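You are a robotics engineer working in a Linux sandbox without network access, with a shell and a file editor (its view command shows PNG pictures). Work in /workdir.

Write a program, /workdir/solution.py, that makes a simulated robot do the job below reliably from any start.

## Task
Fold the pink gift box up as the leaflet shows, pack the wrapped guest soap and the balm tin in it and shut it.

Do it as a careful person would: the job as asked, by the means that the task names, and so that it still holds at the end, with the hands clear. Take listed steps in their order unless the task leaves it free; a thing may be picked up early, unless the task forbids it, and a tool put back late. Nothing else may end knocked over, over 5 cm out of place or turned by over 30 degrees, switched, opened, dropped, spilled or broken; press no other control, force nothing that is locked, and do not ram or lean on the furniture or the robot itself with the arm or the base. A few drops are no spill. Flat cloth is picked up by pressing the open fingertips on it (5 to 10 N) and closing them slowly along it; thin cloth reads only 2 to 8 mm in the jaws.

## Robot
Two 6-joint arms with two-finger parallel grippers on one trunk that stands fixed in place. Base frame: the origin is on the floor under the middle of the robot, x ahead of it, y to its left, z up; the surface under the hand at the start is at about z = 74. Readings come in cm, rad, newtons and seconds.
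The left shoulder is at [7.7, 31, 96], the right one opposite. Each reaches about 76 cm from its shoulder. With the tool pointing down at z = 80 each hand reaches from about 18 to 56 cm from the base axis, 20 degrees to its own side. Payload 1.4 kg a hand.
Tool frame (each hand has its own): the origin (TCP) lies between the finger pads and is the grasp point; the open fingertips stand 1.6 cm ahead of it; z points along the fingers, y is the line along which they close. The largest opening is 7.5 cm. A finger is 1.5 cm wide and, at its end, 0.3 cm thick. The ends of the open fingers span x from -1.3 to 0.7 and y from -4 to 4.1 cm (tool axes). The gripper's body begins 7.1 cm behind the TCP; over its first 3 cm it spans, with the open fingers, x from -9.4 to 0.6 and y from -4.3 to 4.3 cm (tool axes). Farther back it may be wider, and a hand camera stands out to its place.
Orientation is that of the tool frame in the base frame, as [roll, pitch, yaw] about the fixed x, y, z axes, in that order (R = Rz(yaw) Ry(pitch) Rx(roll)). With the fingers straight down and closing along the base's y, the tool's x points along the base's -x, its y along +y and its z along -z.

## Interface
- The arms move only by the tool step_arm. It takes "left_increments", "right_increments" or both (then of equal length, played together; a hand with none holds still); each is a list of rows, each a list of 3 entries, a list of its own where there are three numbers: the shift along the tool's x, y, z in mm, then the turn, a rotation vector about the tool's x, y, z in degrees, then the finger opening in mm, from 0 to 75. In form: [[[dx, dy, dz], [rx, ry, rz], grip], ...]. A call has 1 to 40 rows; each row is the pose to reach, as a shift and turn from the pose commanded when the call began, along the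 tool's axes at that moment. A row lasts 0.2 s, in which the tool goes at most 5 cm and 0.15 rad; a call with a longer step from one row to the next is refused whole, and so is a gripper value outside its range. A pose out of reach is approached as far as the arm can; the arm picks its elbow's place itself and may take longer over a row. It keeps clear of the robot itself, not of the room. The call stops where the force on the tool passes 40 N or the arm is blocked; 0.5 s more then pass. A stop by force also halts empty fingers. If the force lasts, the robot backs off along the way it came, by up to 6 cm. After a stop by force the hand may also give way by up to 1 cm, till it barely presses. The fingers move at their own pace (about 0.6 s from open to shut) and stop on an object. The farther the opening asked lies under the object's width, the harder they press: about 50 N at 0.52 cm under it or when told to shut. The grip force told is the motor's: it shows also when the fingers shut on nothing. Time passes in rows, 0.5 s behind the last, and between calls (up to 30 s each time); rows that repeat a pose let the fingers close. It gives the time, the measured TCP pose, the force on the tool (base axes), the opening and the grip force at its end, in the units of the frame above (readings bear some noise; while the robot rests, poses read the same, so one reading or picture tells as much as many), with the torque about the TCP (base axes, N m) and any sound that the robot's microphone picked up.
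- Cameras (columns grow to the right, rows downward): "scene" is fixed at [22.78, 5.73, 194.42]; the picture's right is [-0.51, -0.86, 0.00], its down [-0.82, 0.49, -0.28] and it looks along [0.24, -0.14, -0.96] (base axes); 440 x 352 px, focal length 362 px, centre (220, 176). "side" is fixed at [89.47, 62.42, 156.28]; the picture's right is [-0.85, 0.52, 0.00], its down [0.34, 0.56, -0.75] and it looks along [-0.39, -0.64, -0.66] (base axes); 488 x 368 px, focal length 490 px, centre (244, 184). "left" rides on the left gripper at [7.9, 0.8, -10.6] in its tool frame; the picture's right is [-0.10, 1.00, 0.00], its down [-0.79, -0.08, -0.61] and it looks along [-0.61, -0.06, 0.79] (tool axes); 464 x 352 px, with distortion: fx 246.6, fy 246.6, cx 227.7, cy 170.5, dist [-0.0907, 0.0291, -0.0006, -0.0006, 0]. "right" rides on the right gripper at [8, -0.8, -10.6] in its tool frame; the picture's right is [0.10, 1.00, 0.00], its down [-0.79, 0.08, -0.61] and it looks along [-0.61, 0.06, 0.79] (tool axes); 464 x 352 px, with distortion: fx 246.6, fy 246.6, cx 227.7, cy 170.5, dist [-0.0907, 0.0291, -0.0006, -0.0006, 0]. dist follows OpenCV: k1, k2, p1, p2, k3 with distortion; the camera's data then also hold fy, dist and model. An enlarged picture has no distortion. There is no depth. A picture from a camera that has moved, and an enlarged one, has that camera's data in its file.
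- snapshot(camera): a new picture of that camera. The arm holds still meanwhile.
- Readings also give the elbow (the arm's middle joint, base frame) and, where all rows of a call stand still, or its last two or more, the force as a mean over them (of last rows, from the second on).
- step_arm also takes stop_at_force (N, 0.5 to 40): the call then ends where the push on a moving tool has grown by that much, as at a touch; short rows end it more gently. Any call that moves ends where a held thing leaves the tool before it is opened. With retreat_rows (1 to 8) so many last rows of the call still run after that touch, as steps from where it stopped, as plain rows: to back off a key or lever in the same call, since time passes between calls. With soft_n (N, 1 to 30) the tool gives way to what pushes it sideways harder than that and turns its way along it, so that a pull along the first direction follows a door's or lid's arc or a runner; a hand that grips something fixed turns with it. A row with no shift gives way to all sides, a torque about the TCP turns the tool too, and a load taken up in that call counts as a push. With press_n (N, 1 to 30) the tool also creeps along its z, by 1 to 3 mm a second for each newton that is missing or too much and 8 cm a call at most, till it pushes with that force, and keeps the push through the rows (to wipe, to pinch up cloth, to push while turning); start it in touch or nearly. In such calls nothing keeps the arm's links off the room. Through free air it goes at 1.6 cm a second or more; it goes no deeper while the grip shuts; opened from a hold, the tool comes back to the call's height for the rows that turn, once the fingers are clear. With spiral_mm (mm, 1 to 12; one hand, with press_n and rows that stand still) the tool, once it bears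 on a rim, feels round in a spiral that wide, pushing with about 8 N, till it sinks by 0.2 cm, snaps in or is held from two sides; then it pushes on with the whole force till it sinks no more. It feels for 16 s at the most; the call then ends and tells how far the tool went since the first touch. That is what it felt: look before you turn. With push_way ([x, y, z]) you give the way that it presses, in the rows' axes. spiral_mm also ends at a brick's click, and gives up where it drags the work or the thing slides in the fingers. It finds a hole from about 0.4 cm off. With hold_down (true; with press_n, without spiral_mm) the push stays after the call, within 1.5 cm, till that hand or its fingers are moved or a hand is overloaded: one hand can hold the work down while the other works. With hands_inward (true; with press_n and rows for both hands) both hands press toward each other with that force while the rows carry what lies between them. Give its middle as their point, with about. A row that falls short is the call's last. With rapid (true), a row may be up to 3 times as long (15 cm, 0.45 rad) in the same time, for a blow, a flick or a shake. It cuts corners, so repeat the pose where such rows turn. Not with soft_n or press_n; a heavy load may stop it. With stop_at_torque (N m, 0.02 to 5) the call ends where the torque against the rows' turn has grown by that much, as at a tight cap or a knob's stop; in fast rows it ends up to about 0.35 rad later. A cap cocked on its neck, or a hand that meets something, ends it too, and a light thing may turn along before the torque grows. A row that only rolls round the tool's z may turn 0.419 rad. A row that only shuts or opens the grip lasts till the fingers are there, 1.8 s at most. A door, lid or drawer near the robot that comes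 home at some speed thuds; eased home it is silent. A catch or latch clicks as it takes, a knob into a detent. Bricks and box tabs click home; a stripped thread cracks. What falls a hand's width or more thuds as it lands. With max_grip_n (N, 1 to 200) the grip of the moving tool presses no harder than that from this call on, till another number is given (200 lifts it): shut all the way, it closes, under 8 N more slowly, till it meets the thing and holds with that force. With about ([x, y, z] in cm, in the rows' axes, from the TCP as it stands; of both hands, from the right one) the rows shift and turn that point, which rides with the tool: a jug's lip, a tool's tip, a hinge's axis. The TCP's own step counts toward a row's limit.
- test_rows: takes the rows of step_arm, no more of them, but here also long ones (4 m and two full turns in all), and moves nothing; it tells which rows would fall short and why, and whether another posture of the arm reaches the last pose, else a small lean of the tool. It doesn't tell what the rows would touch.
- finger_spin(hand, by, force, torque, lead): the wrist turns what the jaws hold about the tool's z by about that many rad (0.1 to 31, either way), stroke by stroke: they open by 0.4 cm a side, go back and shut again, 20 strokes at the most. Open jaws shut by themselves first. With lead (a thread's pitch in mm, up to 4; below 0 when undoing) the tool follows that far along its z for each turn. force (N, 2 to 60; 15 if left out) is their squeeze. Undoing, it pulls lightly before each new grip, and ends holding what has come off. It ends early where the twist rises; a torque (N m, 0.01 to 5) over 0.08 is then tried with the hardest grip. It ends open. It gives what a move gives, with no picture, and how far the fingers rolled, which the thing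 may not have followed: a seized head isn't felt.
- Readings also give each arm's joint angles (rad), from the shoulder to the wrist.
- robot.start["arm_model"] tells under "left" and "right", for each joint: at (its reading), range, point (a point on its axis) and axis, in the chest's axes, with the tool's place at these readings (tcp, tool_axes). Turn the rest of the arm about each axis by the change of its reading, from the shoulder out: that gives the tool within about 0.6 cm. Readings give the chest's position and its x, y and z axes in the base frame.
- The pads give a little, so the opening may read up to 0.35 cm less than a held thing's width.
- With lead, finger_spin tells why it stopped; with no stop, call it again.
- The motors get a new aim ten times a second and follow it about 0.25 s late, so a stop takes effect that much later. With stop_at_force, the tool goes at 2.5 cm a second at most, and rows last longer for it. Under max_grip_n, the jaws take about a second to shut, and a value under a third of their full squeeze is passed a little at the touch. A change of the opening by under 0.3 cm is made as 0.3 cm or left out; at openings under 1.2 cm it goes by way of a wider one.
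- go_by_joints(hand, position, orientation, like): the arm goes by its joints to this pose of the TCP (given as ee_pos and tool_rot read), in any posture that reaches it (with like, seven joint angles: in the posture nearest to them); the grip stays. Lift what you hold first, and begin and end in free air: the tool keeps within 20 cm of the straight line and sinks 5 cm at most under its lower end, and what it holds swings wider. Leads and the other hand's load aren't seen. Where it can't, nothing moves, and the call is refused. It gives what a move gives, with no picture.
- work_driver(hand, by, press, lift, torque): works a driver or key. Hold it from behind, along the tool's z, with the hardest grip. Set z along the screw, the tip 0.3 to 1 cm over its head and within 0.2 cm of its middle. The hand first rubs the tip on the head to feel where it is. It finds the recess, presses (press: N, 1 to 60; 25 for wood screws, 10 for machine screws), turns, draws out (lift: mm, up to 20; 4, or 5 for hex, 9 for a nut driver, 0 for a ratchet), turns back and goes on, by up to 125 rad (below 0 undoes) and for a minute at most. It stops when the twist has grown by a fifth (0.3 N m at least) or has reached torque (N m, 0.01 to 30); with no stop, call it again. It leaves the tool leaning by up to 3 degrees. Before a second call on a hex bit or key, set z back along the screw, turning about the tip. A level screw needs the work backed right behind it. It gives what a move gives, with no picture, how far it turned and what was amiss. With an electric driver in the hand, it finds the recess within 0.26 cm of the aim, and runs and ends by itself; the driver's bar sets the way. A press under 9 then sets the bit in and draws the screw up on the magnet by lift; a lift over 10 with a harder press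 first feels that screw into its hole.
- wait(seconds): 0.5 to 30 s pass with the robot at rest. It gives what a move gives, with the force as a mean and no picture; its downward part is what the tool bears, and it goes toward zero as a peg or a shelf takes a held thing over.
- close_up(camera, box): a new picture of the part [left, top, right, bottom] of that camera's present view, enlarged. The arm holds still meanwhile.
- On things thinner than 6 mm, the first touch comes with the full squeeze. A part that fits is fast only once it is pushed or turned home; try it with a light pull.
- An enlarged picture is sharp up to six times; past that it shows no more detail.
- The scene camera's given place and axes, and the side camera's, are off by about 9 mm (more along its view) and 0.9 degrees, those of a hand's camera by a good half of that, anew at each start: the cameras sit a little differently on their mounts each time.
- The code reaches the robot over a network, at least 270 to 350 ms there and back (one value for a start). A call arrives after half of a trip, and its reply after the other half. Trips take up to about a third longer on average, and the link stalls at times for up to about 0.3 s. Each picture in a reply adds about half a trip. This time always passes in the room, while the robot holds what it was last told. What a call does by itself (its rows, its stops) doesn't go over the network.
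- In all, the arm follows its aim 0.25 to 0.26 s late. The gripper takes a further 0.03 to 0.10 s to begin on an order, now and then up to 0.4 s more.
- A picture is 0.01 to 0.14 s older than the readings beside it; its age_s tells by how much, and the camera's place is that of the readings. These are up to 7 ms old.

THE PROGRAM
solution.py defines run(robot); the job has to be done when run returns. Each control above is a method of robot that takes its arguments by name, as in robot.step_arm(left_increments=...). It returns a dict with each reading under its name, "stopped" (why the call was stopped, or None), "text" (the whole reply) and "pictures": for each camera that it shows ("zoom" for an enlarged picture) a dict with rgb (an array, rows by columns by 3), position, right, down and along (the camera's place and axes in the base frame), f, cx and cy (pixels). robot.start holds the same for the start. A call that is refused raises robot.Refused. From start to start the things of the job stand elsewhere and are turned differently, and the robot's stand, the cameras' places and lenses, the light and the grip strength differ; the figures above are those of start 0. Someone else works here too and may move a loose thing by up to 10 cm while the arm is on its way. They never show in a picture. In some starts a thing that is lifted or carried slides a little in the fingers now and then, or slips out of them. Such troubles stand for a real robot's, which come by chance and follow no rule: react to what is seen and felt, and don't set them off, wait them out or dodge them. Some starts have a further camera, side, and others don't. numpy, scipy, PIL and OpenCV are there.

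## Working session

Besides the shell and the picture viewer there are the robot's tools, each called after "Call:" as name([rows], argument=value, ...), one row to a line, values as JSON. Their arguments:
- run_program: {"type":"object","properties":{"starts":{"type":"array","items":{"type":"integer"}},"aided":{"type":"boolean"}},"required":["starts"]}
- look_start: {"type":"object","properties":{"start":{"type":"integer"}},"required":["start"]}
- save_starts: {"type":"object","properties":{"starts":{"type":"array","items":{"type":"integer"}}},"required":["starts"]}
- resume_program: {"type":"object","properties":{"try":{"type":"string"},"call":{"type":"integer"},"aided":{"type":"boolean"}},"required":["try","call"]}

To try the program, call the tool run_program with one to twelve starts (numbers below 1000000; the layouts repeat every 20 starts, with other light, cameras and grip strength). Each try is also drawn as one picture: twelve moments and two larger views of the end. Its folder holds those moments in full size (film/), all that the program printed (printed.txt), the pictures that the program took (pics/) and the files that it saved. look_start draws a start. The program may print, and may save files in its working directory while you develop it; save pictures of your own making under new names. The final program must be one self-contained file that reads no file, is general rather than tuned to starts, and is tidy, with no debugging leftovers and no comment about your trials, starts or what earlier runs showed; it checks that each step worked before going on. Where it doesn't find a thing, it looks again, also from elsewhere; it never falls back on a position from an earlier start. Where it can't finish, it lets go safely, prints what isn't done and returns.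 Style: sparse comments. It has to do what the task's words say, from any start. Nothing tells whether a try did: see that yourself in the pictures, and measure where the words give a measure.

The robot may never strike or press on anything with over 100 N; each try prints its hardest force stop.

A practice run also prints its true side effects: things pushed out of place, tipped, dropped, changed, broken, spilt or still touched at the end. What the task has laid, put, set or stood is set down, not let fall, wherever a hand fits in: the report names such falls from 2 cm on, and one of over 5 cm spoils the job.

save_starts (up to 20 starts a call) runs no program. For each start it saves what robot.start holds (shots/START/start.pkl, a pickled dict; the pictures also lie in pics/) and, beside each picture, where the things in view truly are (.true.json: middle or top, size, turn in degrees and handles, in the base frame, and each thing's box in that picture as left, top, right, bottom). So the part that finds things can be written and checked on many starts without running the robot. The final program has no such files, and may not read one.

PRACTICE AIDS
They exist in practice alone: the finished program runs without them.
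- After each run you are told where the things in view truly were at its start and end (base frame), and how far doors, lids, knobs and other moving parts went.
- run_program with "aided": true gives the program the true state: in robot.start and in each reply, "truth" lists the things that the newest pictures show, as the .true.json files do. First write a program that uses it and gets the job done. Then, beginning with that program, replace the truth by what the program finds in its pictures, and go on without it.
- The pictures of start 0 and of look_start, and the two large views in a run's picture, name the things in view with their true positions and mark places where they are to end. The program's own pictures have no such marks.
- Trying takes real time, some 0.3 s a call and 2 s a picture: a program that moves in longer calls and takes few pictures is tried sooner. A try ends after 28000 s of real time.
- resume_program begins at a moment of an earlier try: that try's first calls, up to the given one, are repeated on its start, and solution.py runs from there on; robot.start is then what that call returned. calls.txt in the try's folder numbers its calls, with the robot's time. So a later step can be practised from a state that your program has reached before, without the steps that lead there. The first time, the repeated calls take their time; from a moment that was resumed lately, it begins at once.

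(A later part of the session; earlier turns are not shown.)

Call:
run_program(starts=[8,10,11,14,15,16], aided=true)

```text
start 8: the program ran to its end; ended at 2360 s after 1039 calls; force stops 0; side effects: none; picture: runs/091_start8/film.png
truly, at the start (base frame, cm): pink gift box middle [27.4, 1.2, 74.1], turned -73.0 degrees; wrapped guest soap middle [36.4, 33.0, 75.4], turned -36.0 degrees; pink gift box inside top [27.8, 1.3, 74.3], turned -73.0 degrees; balm tin middle [44.0, 27.5, 75.3], turned -36.0 degrees; pink gift box front wall middle [18.8, -1.4, 74.1], turned to -0.0 degrees (shut 90.0, open 0.0); pink gift box back wall middle [36.1, 3.8, 74.1], turned to -0.0 degrees (shut 90.0, open 0.0); pink gift box right outer wall middle [30.9, -10.5, 74.1], turned to -0.0 degrees (shut 90.0, open 0.0); pink gift box left outer wall middle [23.9, 13.0, 74.1], turned to -0.0 degrees (shut 90.0, open 0.0); pink gift box right front ear middle [22.0, -11.9, 74.1], turned to -0.0 degrees (shut 90.0, open 0.0); pink gift box right back ear middle [39.1, -6.8, 74.1], turned to 0.0 degrees (shut 90.0, open 0.0); pink gift box left front ear middle [15.7, 9.2, 74.1], turned to -0.0 degrees (shut 90.0, open 0.0); pink gift box right wall top middle [32.0, -14.1, 74.1], turned to 0.0 degrees (shut 90.0, open 0.0); pink gift box left back ear middle [32.8, 14.3, 74.1], turned to 0.0 degrees (shut 90.0, open 0.0); pink gift box left wall top middle [22.8, 16.5, 74.1], turned to 0.0 degrees (shut 90.0, open 0.0); pink gift box lid middle [44.6, 6.4, 74.1], turned to -0.0 degrees (shut 90.0, open 0.0); pink gift box right inner wall middle [33.0, -17.6, 74.1], turned to 0.0 degrees (shut 90.0, open 0.0)
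truly, at the end (base frame, cm): pink gift box middle [32.4, -6.5, 74.1], turned -87.0 degrees; wrapped guest soap middle [30.5, -3.7, 75.3], turned 3.0 degrees; pink gift box inside top [32.7, -6.4, 74.3], turned -87.0 degrees; balm tin middle [29.9, -10.6, 75.2], turned -94.0 degrees; bamboo tray middle [39.8, 30.5, 74.6], turned -36.0 degrees; pink gift box right wall top middle [32.8, -15.0, 81.0], turned to 89.7 degrees (shut 90.0, open 0.0); pink gift box right outer wall middle [32.8, -15.3, 77.6], turned to 89.6 degrees (shut 90.0, open 0.0); pink gift box right front ear middle [29.7, -15.1, 77.4], turned to 89.5 degrees (shut 90.0, open 0.0); pink gift box right inner wall middle [32.8, -14.6, 77.6], turned to 89.7 degrees (shut 90.0, open 0.0); pink gift box right back ear middle [35.9, -14.8, 77.4], turned to 89.5 degrees (shut 90.0, open 0.0); pink gift box right lid wing middle [32.9, -14.2, 78.2], turned to 89.1 degrees (shut 90.0, open 0.0); pink gift box lid middle [32.4, -6.4, 80.7], turned to 91.5 degrees (shut 90.0, open 0.0); pink gift box front wall middle [26.7, -6.8, 77.5], turned to 89.4 degrees (shut 90.0, open 0.0); pink gift box tuck flap middle [27.0, -6.7, 77.4], turned to 88.1 degrees (shut 90.0, open 0.0)
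truly, parts that move: pink gift box front wall turns from 90 (shut) to 0 (open) degrees: -0 at the start, -0 to 142.9 on the way, 89.4 at the end; pink gift box back wall turns from 90 (shut) to 0 (open) degrees: -0 at the start, -0 to 154 on the way, 90.9 at the end; pink gift box right outer wall turns from 90 (shut) to 0 (open) degrees: -0 at the start, -0 to 90.4 on the way, 89.6 at the end; pink gift box left outer wall turns from 90 (shut) to 0 (open) degrees: -0 at the start, -0.3 to 92 on the way, 89.6 at the end; pink gift box right front ear turns from 90 (shut) to 0 (open) degrees: -0 at the start, -14.5 to 162.5 on the way, 89.5 at the end; pink gift box right back ear turns from 90 (shut) to 0 (open) degrees: 0 at the start, -51.9 to 172 on the way, 89.5 at the end; pink gift box left front ear turns from 90 (shut) to 0 (open) degrees: -0 at the start, -14.5 to 172 on the way, 89.5 at the end; pink gift box right wall top turns from 90 (shut) to 0 (open) degrees: 0 at the start, -0.2 to 98.1 on the way, 89.7 at the end
Trying again, as no free way was found for the right arm
DONE None t=2360 n=1039 cpu=348 {('raise_wall', 'front'): 2, ('fold_ear', 'front earL'): 2, ('fold_ear', 'back earL'): 2, ('fold_wing', 'wingL'): 2, ('fold_wing', 'wingR'): 2}

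start 10: the program ran to its end; ended at 2368 s after 1041 calls; force stops 0; side effects: none; picture: runs/091_start10/film.png
truly, at the start (base frame, cm): pink gift box middle [29.1, -4.0, 74.1], turned -59.0 degrees; wrapped guest soap middle [40.5, 30.2, 75.4], turned -27.0 degrees; pink gift box inside top [29.5, -3.8, 74.3], turned -59.0 degrees; balm tin middle [48.9, 25.8, 75.3], turned -27.0 degrees; pink gift box right inner wall middle [39.2, -20.9, 74.1], turned to 0.0 degrees (shut 90.0, open 0.0); pink gift box right wall top middle [37.3, -17.7, 74.1], turned to 0.0 degrees (shut 90.0, open 0.0); pink gift box right front ear middle [27.1, -18.0, 74.1], turned to -0.0 degrees (shut 90.0, open 0.0); pink gift box right outer wall middle [35.4, -14.5, 74.1], turned to -0.0 degrees (shut 90.0, open 0.0); bamboo tray middle [44.3, 28.2, 74.6], turned -27.0 degrees; pink gift box right back ear middle [42.4, -8.9, 74.1], turned to 0.0 degrees (shut 90.0, open 0.0)
truly, at the end (base frame, cm): pink gift box middle [35.6, -14.0, 74.1], turned -99.0 degrees; wrapped guest soap middle [36.7, -11.0, 75.3], turned -10.0 degrees; balm tin middle [34.8, -17.5, 75.2], turned -76.0 degrees; pink gift box right wall top middle [34.2, -22.4, 81.0], turned to 90.0 degrees (shut 90.0, open 0.0); bamboo tray middle [44.3, 28.2, 74.6], turned -27.0 degrees; pink gift box right outer wall middle [34.1, -22.7, 77.6], turned to 89.6 degrees (shut 90.0, open 0.0); pink gift box right back ear middle [37.2, -22.9, 77.4], turned to 89.5 degrees (shut 90.0, open 0.0); pink gift box right lid wing middle [34.5, -21.6, 78.2], turned to 89.1 degrees (shut 90.0, open 0.0); pink gift box right inner wall middle [34.3, -22.0, 77.6], turned to 89.4 degrees (shut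 90.0, open 0.0); pink gift box lid middle [35.6, -14.0, 80.7], turned to 91.4 degrees (shut 90.0, open 0.0); pink gift box back wall middle [41.1, -14.9, 77.6], turned to 91.0 degrees (shut 90.0, open 0.0); pink gift box tuck flap middle [30.3, -13.1, 77.4], turned to 88.2 degrees (shut 90.0, open 0.0); pink gift box front wall middle [30.0, -13.0, 77.5], turned to 89.3 degrees (shut 90.0, open 0.0); pink gift box left wall top middle [36.9, -5.5, 81.0], turned to 88.6 degrees (shut 90.0, open 0.0)
truly, parts that move: pink gift box right inner wall turns from 90 (shut) to 0 (open) degrees: 0 at the start, 0 to 107.8 on the way, 89.4 at the end; pink gift box right wall top turns from 90 (shut) to 0 (open) degrees: 0 at the start, 0 to 99.6 on the way, 90 at the end; pink gift box right front ear turns from 90 (shut) to 0 (open) degrees: -0 at the start, -17.9 to 163.4 on the way, 89.5 at the end; pink gift box right outer wall turns from 90 (shut) to 0 (open) degrees: -0 at the start, -0 to 90.4 on the way, 89.6 at the end; pink gift box right back ear turns from 90 (shut) to 0 (open) degrees: 0 at the start, -52.1 to 172 on the way, 89.5 at the end; pink gift box left lid wing turns from 90 (shut) to 0 (open) degrees: 0 at the start, -4 to 172 on the way, 90.1 at the end; pink gift box left inner wall turns from 90 (shut) to 0 (open) degrees: 0 at the start, -0.1 to 105.6 on the way, 90.8 at the end; pink gift box left back ear turns from 90 (shut) to 0 (open) degrees: 0 at the start, -52.1 to 172 on the way, 89.5 at the end
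Trying again, as a move was cut short
DONE None t=2368 n=1041 cpu=309 {('fold_ear', 'front earL'): 2, ('fold_ear', 'back earL'): 2, ('pack', 'soap'): 2, ('fold_wing', 'wingL'): 2, ('fold_wing', 'wingR'): 2}

start 11: the program ran to its end; ended at 2236 s after 989 calls; force stops 0; side effects: none; picture: runs/091_start11/film.png
truly, at the start (base frame, cm): pink gift box middle [37.7, -10.4, 74.1], turned -68.0 degrees; wrapped guest soap middle [32.4, 24.3, 75.4], turned 92.0 degrees; pink gift box inside top [38.0, -10.2, 74.3], turned -68.0 degrees; balm tin middle [32.1, 33.7, 75.3], turned 92.0 degrees; bamboo tray middle [32.3, 28.5, 74.6], turned 92.0 degrees; pink gift box left inner wall middle [30.4, 7.9, 74.1], turned to 0.0 degrees (shut 90.0, open 0.0); pink gift box left wall top middle [31.8, 4.5, 74.1], turned to 0.0 degrees (shut 90.0, open 0.0); pink gift box left front ear middle [25.3, -3.4, 74.1], turned to -0.0 degrees (shut 90.0, open 0.0); pink gift box left back ear middle [41.9, 3.1, 74.1], turned to 0.0 degrees (shut 90.0, open 0.0); pink gift box front wall middle [29.3, -13.7, 74.1], turned to 0.0 degrees (shut 90.0, open 0.0); pink gift box left outer wall middle [33.1, 1.0, 74.1], turned to -0.0 degrees (shut 90.0, open 0.0); pink gift box left lid wing middle [50.6, 5.7, 74.1], turned to 0.0 degrees (shut 90.0, open 0.0); pink gift box right front ear middle [33.4, -23.9, 74.1], turned to -0.0 degrees (shut 90.0, open 0.0); pink gift box back wall middle [46.1, -7.0, 74.1], turned to -0.0 degrees (shut 90.0, open 0.0); pink gift box right outer wall middle [42.2, -21.8, 74.1], turned to -0.0 degrees (shut 90.0, open 0.0); pink gift box right wall top middle [43.6, -25.2, 74.1], turned to 0.0 degrees (shut 90.0, open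 0.0)
truly, at the end (base frame, cm): pink gift box middle [39.7, -13.9, 74.1], turned -100.0 degrees; wrapped guest soap middle [39.9, -10.7, 75.3], turned 79.0 degrees; pink gift box inside top [40.1, -14.0, 74.3], turned -100.0 degrees; balm tin middle [38.8, -17.5, 75.2], turned -24.0 degrees; bamboo tray middle [32.3, 28.5, 74.6], turned 92.0 degrees; pink gift box right wall top middle [38.3, -22.3, 81.0], turned to 89.7 degrees (shut 90.0, open 0.0); pink gift box right outer wall middle [38.2, -22.6, 77.6], turned to 89.6 degrees (shut 90.0, open 0.0); pink gift box right front ear middle [35.2, -21.8, 77.4], turned to 89.5 degrees (shut 90.0, open 0.0); pink gift box right inner wall middle [38.3, -21.9, 77.6], turned to 89.7 degrees (shut 90.0, open 0.0); pink gift box right lid wing middle [38.6, -21.6, 78.2], turned to 89.1 degrees (shut 90.0, open 0.0); pink gift box right back ear middle [41.3, -22.8, 77.4], turned to 89.5 degrees (shut 90.0, open 0.0); pink gift box lid middle [39.8, -13.9, 80.7], turned to 91.5 degrees (shut 90.0, open 0.0); pink gift box tuck flap middle [34.4, -13.0, 77.4], turned to 88.1 degrees (shut 90.0, open 0.0); pink gift box front wall middle [34.1, -12.9, 77.5], turned to 89.3 degrees (shut 90.0, open 0.0); pink gift box back wall middle [45.2, -14.9, 77.6], turned to 90.9 degrees (shut 90.0, open 0.0); pink gift box left wall top middle [41.2, -5.5, 81.0], turned to 90.0 degrees (shut 90.0, open 0.0)
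truly, parts that move: pink gift box left inner wall turns from 90 (shut) to 0 (open) degrees: 0 at the start, 0 to 105.4 on the way, 89.4 at the end; pink gift box left wall top turns from 90 (shut) to 0 (open) degrees: 0 at the start, 0 to 99.4 on the way, 90 at the end; pink gift box left front ear turns from 90 (shut) to 0 (open) degrees: -0 at the start, -17.9 to 165.9 on the way, 89.5 at the end; pink gift box left back ear turns from 90 (shut) to 0 (open) degrees: 0 at the start, -49 to 172 on the way, 89.5 at the end; pink gift box front wall turns from 90 (shut) to 0 (open) degrees: 0 at the start, 0 to 144.5 on the way, 89.3 at the end; pink gift box left outer wall turns from 90 (shut) to 0 (open) degrees: -0 at the start, -1 to 94.7 on the way, 89.6 at the end; pink gift box left lid wing turns from 90 (shut) to 0 (open) degrees: 0 at the start, 0 to 171.9 on the way, 89.8 at the end; pink gift box right front ear turns from 90 (shut) to 0 (open) degrees: -0 at the start, -17.9 to 163.2 on the way, 89.5 at the end
Trying again, as the tin was not held
DONE None t=2236 n=989 cpu=263 {('fold_ear', 'front earL'): 2, ('pack', 'tin'): 2, ('fold_wing', 'wingL'): 2, ('fold_wing', 'wingR'): 2}

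start 14: the program ran to its end; ended at 710 s after 303 calls; force stops 0; side effects: child tee was pushed out of place; picture: runs/091_start14/film.png
truly, at the start (base frame, cm): pink gift box middle [32.6, -4.4, 74.2], turned -64.0 degrees; wrapped guest soap middle [40.0, 24.5, 75.4], turned 108.0 degrees; pink gift box inside top [33.0, -4.3, 74.3], turned -64.0 degrees; balm tin middle [37.1, 33.4, 75.3], turned 108.0 degrees; pink gift box front wall middle [24.5, -8.4, 74.2], turned to 0.0 degrees (shut 90.0, open 0.0); pink gift box right outer wall middle [38.1, -15.4, 74.2], turned to -0.0 degrees (shut 90.0, open 0.0); pink gift box right front ear middle [29.5, -18.3, 74.2], turned to -0.0 degrees (shut 90.0, open 0.0); pink gift box back wall middle [40.7, -0.4, 74.2], turned to 0.1 degrees (shut 90.0, open 0.0); pink gift box right wall top middle [39.7, -18.8, 74.2], turned to 0.0 degrees (shut 90.0, open 0.0); pink gift box right back ear middle [45.5, -10.3, 74.2], turned to -0.0 degrees (shut 90.0, open 0.0); pink gift box left outer wall middle [27.2, 6.5, 74.2], turned to 0.0 degrees (shut 90.0, open 0.0); pink gift box left front ear middle [19.7, 1.5, 74.1], turned to 0.0 degrees (shut 90.0, open 0.0); pink gift box right inner wall middle [41.4, -22.1, 74.2], turned to 0.0 degrees (shut 90.0, open 0.0); pink gift box left back ear middle [35.7, 9.4, 74.2], turned to -0.0 degrees (shut 90.0, open 0.0); pink gift box left wall top middle [25.5, 9.9, 74.2], turned to 0.0 degrees (shut 90.0, open 0.0); bamboo tray middle [38.7, 28.5, 74.6], turned 108.0 degrees
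truly, at the end (base frame, cm): pink gift box middle [40.6, -16.7, 74.1], turned -162.0 degrees; wrapped guest soap middle [40.0, 24.5, 75.4], turned 108.0 degrees; pink gift box inside top [40.7, -17.1, 74.3], turned -162.0 degrees; balm tin middle [37.1, 33.4, 75.3], turned 108.0 degrees; pink gift box right lid wing middle [33.5, -27.6, 86.2], turned to 0.2 degrees (shut 90.0, open 0.0); pink gift box tuck flap middle [43.9, -26.7, 94.3], turned to -1.2 degrees (shut 90.0, open 0.0); pink gift box lid middle [43.2, -24.4, 86.2], turned to -7.8 degrees (shut 90.0, open 0.0); pink gift box right back ear middle [32.6, -26.9, 77.2], turned to -24.2 degrees (shut 90.0, open 0.0); pink gift box back wall middle [42.5, -22.6, 77.5], turned to 82.0 degrees (shut 90.0, open 0.0); pink gift box right wall top middle [25.4, -21.8, 74.2], turned to -0.0 degrees (shut 90.0, open 0.0); pink gift box right outer wall middle [29.0, -20.6, 74.2], turned to 0.0 degrees (shut 90.0, open 0.0); pink gift box right inner wall middle [22.0, -23.0, 74.2], turned to 0.1 degrees (shut 90.0, open 0.0); pink gift box left lid wing middle [52.9, -21.2, 86.2], turned to 0.3 degrees (shut 90.0, open 0.0); pink gift box right front ear middle [28.2, -14.5, 77.4], turned to -2.7 degrees (shut 90.0, open 0.0); pink gift box front wall middle [38.7, -11.1, 77.5], turned to 84.5 degrees (shut 90.0, open 0.0); pink gift box left back ear middle [53.1, -20.1, 77.2], turned to -24.2 degrees (shut 90.0, open 0.0)
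truly, parts that move: pink gift box front wall turns from 90 (shut) to 0 (open) degrees: 0 at the start, 0 to 143.2 on the way, 84.5 at the end; pink gift box right outer wall turns from 90 (shut) to 0 (open) degrees: -0 at the start, -0 to 0.3 on the way, 0 at the end; pink gift box right front ear turns from 90 (shut) to 0 (open) degrees: -0 at the start, -15 to 0.1 on the way, -2.7 at the end; pink gift box back wall turns from 90 (shut) to 0 (open) degrees: 0.1 at the start, -0 to 153.7 on the way, 82 at the end; pink gift box right wall top turns from 90 (shut) to 0 (open) degrees: 0 at the start, -0.1 to 0 on the way, -0 at the end; pink gift box right back ear turns from 90 (shut) to 0 (open) degrees: -0 at the start, -51.8 to 0.2 on the way, -24.2 at the end; pink gift box left outer wall turns from 90 (shut) to 0 (open) degrees: 0 at the start, 0 to 0.1 on the way, 0 at the end; pink gift box left front ear turns from 90 (shut) to 0 (open) degrees: 0 at the start, -15 to 0.2 on the way, -2.7 at the end
FAILED the box was not seen clearly crease_wall front t=708 n=303 cpu=117 {}

start 15: the program ran to its end; ended at 2287 s after 968 calls; force stops 0; side effects: none; picture: runs/091_start15/film.png
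truly, at the start (base frame, cm): pink gift box middle [27.6, -16.1, 74.1], turned -114.0 degrees; wrapped guest soap middle [40.8, 26.5, 75.4], turned -84.0 degrees; pink gift box inside top [28.0, -16.3, 74.3], turned -114.0 degrees; balm tin middle [41.9, 17.1, 75.3], turned -84.0 degrees; pink gift box left inner wall middle [35.6, 1.8, 74.1], turned to 0.0 degrees (shut 90.0, open 0.0); bamboo tray middle [41.3, 22.3, 74.6], turned -84.0 degrees; pink gift box left wall top middle [34.1, -1.5, 74.1], turned to 0.0 degrees (shut 90.0, open 0.0); pink gift box left front ear middle [24.0, -2.4, 74.1], turned to -0.0 degrees (shut 90.0, open 0.0); pink gift box left outer wall middle [32.6, -4.9, 74.1], turned to -0.0 degrees (shut 90.0, open 0.0); pink gift box front wall middle [19.4, -12.4, 74.1], turned to 0.0 degrees (shut 90.0, open 0.0); pink gift box back wall middle [35.9, -19.8, 74.1], turned to -0.0 degrees (shut 90.0, open 0.0); pink gift box left back ear middle [40.2, -9.7, 74.1], turned to 0.0 degrees (shut 90.0, open 0.0); pink gift box right front ear middle [15.0, -22.5, 74.1], turned to -0.0 degrees (shut 90.0, open 0.0); pink gift box right outer wall middle [22.6, -27.3, 74.1], turned to -0.0 degrees (shut 90.0, open 0.0); pink gift box right back ear middle [31.2, -29.8, 74.1], turned to 0.0 degrees (shut 90.0, open 0.0); pink gift box right wall top middle [21.1, -30.7, 74.1], turned to 0.0 degrees (shut 90.0, open 0.0)
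truly, at the end (base frame, cm): pink gift box middle [33.6, -7.1, 74.1], turned -115.0 degrees; wrapped guest soap middle [34.7, -4.4, 75.3], turned -116.0 degrees; pink gift box inside top [33.9, -7.3, 74.3], turned -115.0 degrees; balm tin middle [32.2, -10.9, 75.2], turned -141.0 degrees; bamboo tray middle [41.3, 22.3, 74.6], turned -84.0 degrees; pink gift box right wall top middle [29.9, -14.8, 80.9], turned to 90.8 degrees (shut 90.0, open 0.0); pink gift box right back ear middle [32.7, -16.1, 77.4], turned to 89.5 degrees (shut 90.0, open 0.0); pink gift box right outer wall middle [29.8, -15.1, 77.6], turned to 89.6 degrees (shut 90.0, open 0.0); pink gift box right lid wing middle [30.4, -14.2, 78.2], turned to 89.1 degrees (shut 90.0, open 0.0); pink gift box right inner wall middle [30.1, -14.5, 77.6], turned to 88.6 degrees (shut 90.0, open 0.0); pink gift box back wall middle [38.6, -9.5, 77.6], turned to 91.0 degrees (shut 90.0, open 0.0); pink gift box lid middle [33.6, -7.1, 80.7], turned to 91.4 degrees (shut 90.0, open 0.0)
truly, parts that move: pink gift box left inner wall turns from 90 (shut) to 0 (open) degrees: 0 at the start, 0 to 106.1 on the way, 90.2 at the end; pink gift box left wall top turns from 90 (shut) to 0 (open) degrees: 0 at the start, 0 to 99.7 on the way, 89.2 at the end; pink gift box left front ear turns from 90 (shut) to 0 (open) degrees: -0 at the start, -19.7 to 168.5 on the way, 89.5 at the end; pink gift box left outer wall turns from 90 (shut) to 0 (open) degrees: -0 at the start, -0.1 to 94.9 on the way, 89.6 at the end; pink gift box front wall turns from 90 (shut) to 0 (open) degrees: 0 at the start, 0 to 145.3 on the way, 89.3 at the end; pink gift box back wall turns from 90 (shut) to 0 (open) degrees: -0 at the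 start, -0 to 154.6 on the way, 91 at the end; pink gift box left back ear turns from 90 (shut) to 0 (open) degrees: 0 at the start, -55 to 171.6 on the way, 89.5 at the end; pink gift box right front ear turns from 90 (shut) to 0 (open) degrees: -0 at the start, -19.7 to 161.7 on the way, 89.5 at the end
Trying again, as the box has moved
DONE None t=2287 n=968 cpu=426 {('raise_wall', 'front'): 2, ('fold_wing', 'wingL'): 2, ('fold_wing', 'wingR'): 2}

start 16: the program ran to its end; ended at 2427 s after 1052 calls; force stops 0; side effects: none; picture: runs/091_start16/film.png
truly, at the start (base frame, cm): pink gift box middle [37.0, -4.3, 74.1], turned -55.0 degrees; wrapped guest soap middle [39.6, 35.7, 75.4], turned -132.0 degrees; pink gift box inside top [37.3, -4.1, 74.3], turned -55.0 degrees; balm tin middle [33.3, 28.8, 75.3], turned -132.0 degrees; pink gift box left front ear middle [23.4, -0.4, 74.1], turned to -0.0 degrees (shut 90.0, open 0.0); bamboo tray middle [36.8, 32.6, 74.6], turned -132.0 degrees; pink gift box front wall middle [29.6, -9.5, 74.1], turned to 0.0 degrees (shut 90.0, open 0.0); pink gift box left outer wall middle [30.0, 5.7, 74.1], turned to -0.0 degrees (shut 90.0, open 0.0); pink gift box left wall top middle [27.8, 8.8, 74.1], turned to 0.0 degrees (shut 90.0, open 0.0); pink gift box left inner wall middle [25.7, 11.8, 74.1], turned to 0.0 degrees (shut 90.0, open 0.0); pink gift box left lid wing middle [45.8, 14.4, 74.1], turned to 0.0 degrees (shut 90.0, open 0.0); pink gift box left back ear middle [38.0, 9.8, 74.1], turned to 0.0 degrees (shut 90.0, open 0.0); pink gift box right front ear middle [36.0, -18.4, 74.1], turned to -0.0 degrees (shut 90.0, open 0.0); pink gift box back wall middle [44.4, 0.9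, 74.1], turned to -0.0 degrees (shut 90.0, open 0.0); pink gift box right outer wall middle [44.0, -14.3, 74.1], turned to -0.0 degrees (shut 90.0, open 0.0); pink gift box right wall top middle [46.2, -17.4, 74.1], turned to 0.0 degrees (shut 90.0, open 0.0)
truly, at the end (base frame, cm): pink gift box middle [37.4, -7.1, 74.1], turned -89.0 degrees; wrapped guest soap middle [37.1, -4.0, 75.3], turned -179.0 degrees; balm tin middle [37.8, -10.9, 75.2], turned -110.0 degrees; bamboo tray middle [36.8, 32.6, 74.6], turned -132.0 degrees; pink gift box right wall top middle [37.6, -15.6, 81.0], turned to 89.7 degrees (shut 90.0, open 0.0); pink gift box right outer wall middle [37.6, -15.9, 77.6], turned to 89.6 degrees (shut 90.0, open 0.0); pink gift box right front ear middle [34.4, -15.7, 77.4], turned to 89.5 degrees (shut 90.0, open 0.0); pink gift box right inner wall middle [37.6, -15.2, 77.6], turned to 89.7 degrees (shut 90.0, open 0.0); pink gift box right lid wing middle [37.8, -14.8, 78.2], turned to 89.1 degrees (shut 90.0, open 0.0); pink gift box right back ear middle [40.7, -15.5, 77.4], turned to 89.5 degrees (shut 90.0, open 0.0); pink gift box lid middle [37.4, -7.1, 80.7], turned to 91.5 degrees (shut 90.0, open 0.0); pink gift box front wall middle [31.7, -7.2, 77.5], turned to 89.3 degrees (shut 90.0, open 0.0); pink gift box tuck flap middle [32.0, -7.2, 77.4], turned to 88.2 degrees (shut 90.0, open 0.0)
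truly, parts that move: pink gift box left front ear turns from 90 (shut) to 0 (open) degrees: -0 at the start, -16.8 to 161.6 on the way, 89.5 at the end; pink gift box front wall turns from 90 (shut) to 0 (open) degrees: 0 at the start, 0 to 144 on the way, 89.3 at the end; pink gift box left outer wall turns from 90 (shut) to 0 (open) degrees: -0 at the start, -0 to 91.9 on the way, 89.6 at the end; pink gift box left wall top turns from 90 (shut) to 0 (open) degrees: 0 at the start, -0.1 to 99.3 on the way, 92.7 at the end; pink gift box left inner wall turns from 90 (shut) to 0 (open) degrees: 0 at the start, 0 to 110.7 on the way, 86.7 at the end; pink gift box left lid wing turns from 90 (shut) to 0 (open) degrees: 0 at the start, -0.6 to 171.9 on the way, 89.7 at the end; pink gift box left back ear turns from 90 (shut) to 0 (open) degrees: 0 at the start, -51.4 to 172 on the way, 89.5 at the end; pink gift box right front ear turns from 90 (shut) to 0 (open) degrees: -0 at the start, -16.8 to 158.8 on the way, 89.5 at the end
Trying again, as no free way was found for the right arm
Trying again, as no free way was found for the right arm
Trying again, as no free way was found for the right arm
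DONE None t=2427 n=1052 cpu=376 {('raise_wall', 'front'): 4, ('fold_wing', 'wingL'): 2, ('fold_wing', 'wingR'): 2}
```

```bash
cd /workdir; ls; wc -l src/*.py; cat lg.py; ls tries 2>/dev/null | tail -15
```

```text
__pycache__
box0.py
cal.pkl
ck
dbg.py
dev.py
ed.py
env.py
ex
geo.py
kin0.py
lastp.py
layouts.pkl
lg.py
lib0.py
lint.py
mk.sh
mock.py
mont.py
pics
rect.py
res41.pkl
runs
shots
solution.py
src
src_082
src_086
src_087
src_088
src_091
src_old_ctx7
start0
t1.py
t10.py
t11.py
t12.py
t13.py
t14.py
t15.py
t16.py
t17.py
t18.py
t19.py
t2.py
t20.py
t21.py
t22.py
t23.py
t24.py
t25.py
t26.py
t27.py
t28.py
t3.py
t30.py
t31.py
t32.py
t33.py
t34.py
t35.py
t36.py
t37.py
t38.py
t4.py
t40.py
t41.py
t42.py
t43.py
t44.py
t45.py
t46.py
t47.py
t48.py
t49.py
t5.py
t50.py
t51.py
t52.py
t53.py
t54.py
t55.py
t56.py
t57.py
t58.py
t59.py
t6.py
t60.py
t7.py
t8.py
t9.py
tq.sh
tr.py
v
vis0.py
    90 src/10_geom.py
   118 src/20_box.py
   275 src/30_vision.py
   204 src/35_track.py
   196 src/40_arm.py
   247 src/50_rig.py
   203 src/55_plan.py
   392 src/60_moves.py
   351 src/70_job.py
   370 src/80_steps.py
    23 src/90_run.py
  2469 total
#!/usr/bin/env python
# lg.py RUNGLOB [regex|-] [width] [full]: one line per op
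import sys,re,glob
pat=sys.argv[2] if len(sys.argv)>2 and sys.argv[2]!='-' else ''; W=int(sys.argv[3]) if len(sys.argv)>3 else 200; full=len(sys.argv)>4
for f in sorted(glob.glob('/workdir/runs/'+sys.argv[1].replace(':','_start')+'/log.txt')):
    t=re.sub(r'\s+',' ',open(f).read()); print('==',f.split('/')[-2])
    t=re.sub(r'\[ ','[',t); t=re.sub(r' \]',']',t); t=re.sub(r'(\d)\.(?=[ \]])',r'\1',t); t=t.replace('-0 ','0 ').replace('the arm would meet','meets')
    op=''
    for l in re.findall(r'.*?\[n\d+ t\d+\]|.+$',t):
        l=l.strip(); a,_,b=l.partition('=>')
        m=re.search(r'# (\w+ \w+( ear.)?)',l); op=m.group(1) if m else op
        if not re.search(pat,op+' '+l): continue
        if not full:
            a=re.sub(r'(?<![\[\d.-])(?:-?\d+(?:/-?\d+)* ){6,}(?![\d. -]*\])',lambda m:(lambda v:'~'+max(v,key=lambda x:sum(map(int,x.split('/'))))+'>'+v[-1]+' ')(m.group(0).split()),a)
            a=re.sub(r'room \[([^]]*)\] \[([^]]*)\]',lambda m:'r%.1f/%.1f'%(min(map(float,m.group(1).split()[:3]+m.group(2).split()[:3])),min(float(m.group(1).split()[3]),float(m.group(2).split()[3]))),a)
        print(a[:W].replace('# ',''),'=>',re.sub(r' t\d+\]',']',b.strip())[-110:])
```

```bash
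cd /workdir; ./lg.py '091:14' - 260; ls runs/091_start14 | head -60
```

```text
== 091_start14
cal x=32.3 y=-4.5 yaw=26.8 gauge [-0.39 -0.52 0 0 0 0.01] n 49 raise_wall back drag [39 -15 -100]  => x=35.9 y=-16.7 yaw=5.7 [n63]
drag [39 -15 -100]  => x=34.7 y=-19.4 yaw=-25.4 [n76]
drag [39 -15 -100]  => x=35.5 y=-22.2 yaw=-56.3 [n91]
drag [39 -15 -100]  => x=36.9 y=-15.3 yaw=-90.2 [n106]
r1.1/1.8 ~99>44 lag1.0  => back=44 lid=4 [n148]
crease_wall back r0.9/0.7 ~138>138 lag0.6 143 lag0.5 ~146/4>147/-8 lag0.6 ~154>90 lag1.1  => back=90 lid=-8 tuck=-1 beL=-24 beR=-24 y=-13.6 [n194]
raise_wall front drag [41 -13 -62]  => back=84 x=39.4 yaw=-66.5 [n209]
r0.4/0.8 ~88>43 lag1.5  => front=43 [n250]
crease_wall front r0.9/0.8 ~137>137 lag1.0 141 lag0.8 ~143>84 lag1.0 err285 UNCLEAR err291 UNCLEAR err297 UNCLEAR err303 UNCLEAR => 
calls.txt
ck_0049.key
ck_0049.pkl
ck_0063.key
ck_0063.pkl
ck_0076.key
ck_0076.pkl
ck_0091.key
ck_0091.pkl
ck_0106.key
ck_0106.pkl
ck_0148.key
ck_0148.pkl
ck_0194.key
ck_0194.pkl
ck_0209.key
ck_0209.pkl
ck_0250.key
ck_0250.pkl
film
film.png
log.txt
obs_0285.pkl
obs_0291.pkl
obs_0297.pkl
obs_0303.pkl
pics
printed.txt
solution.py
table.pkl
trace.txt
```

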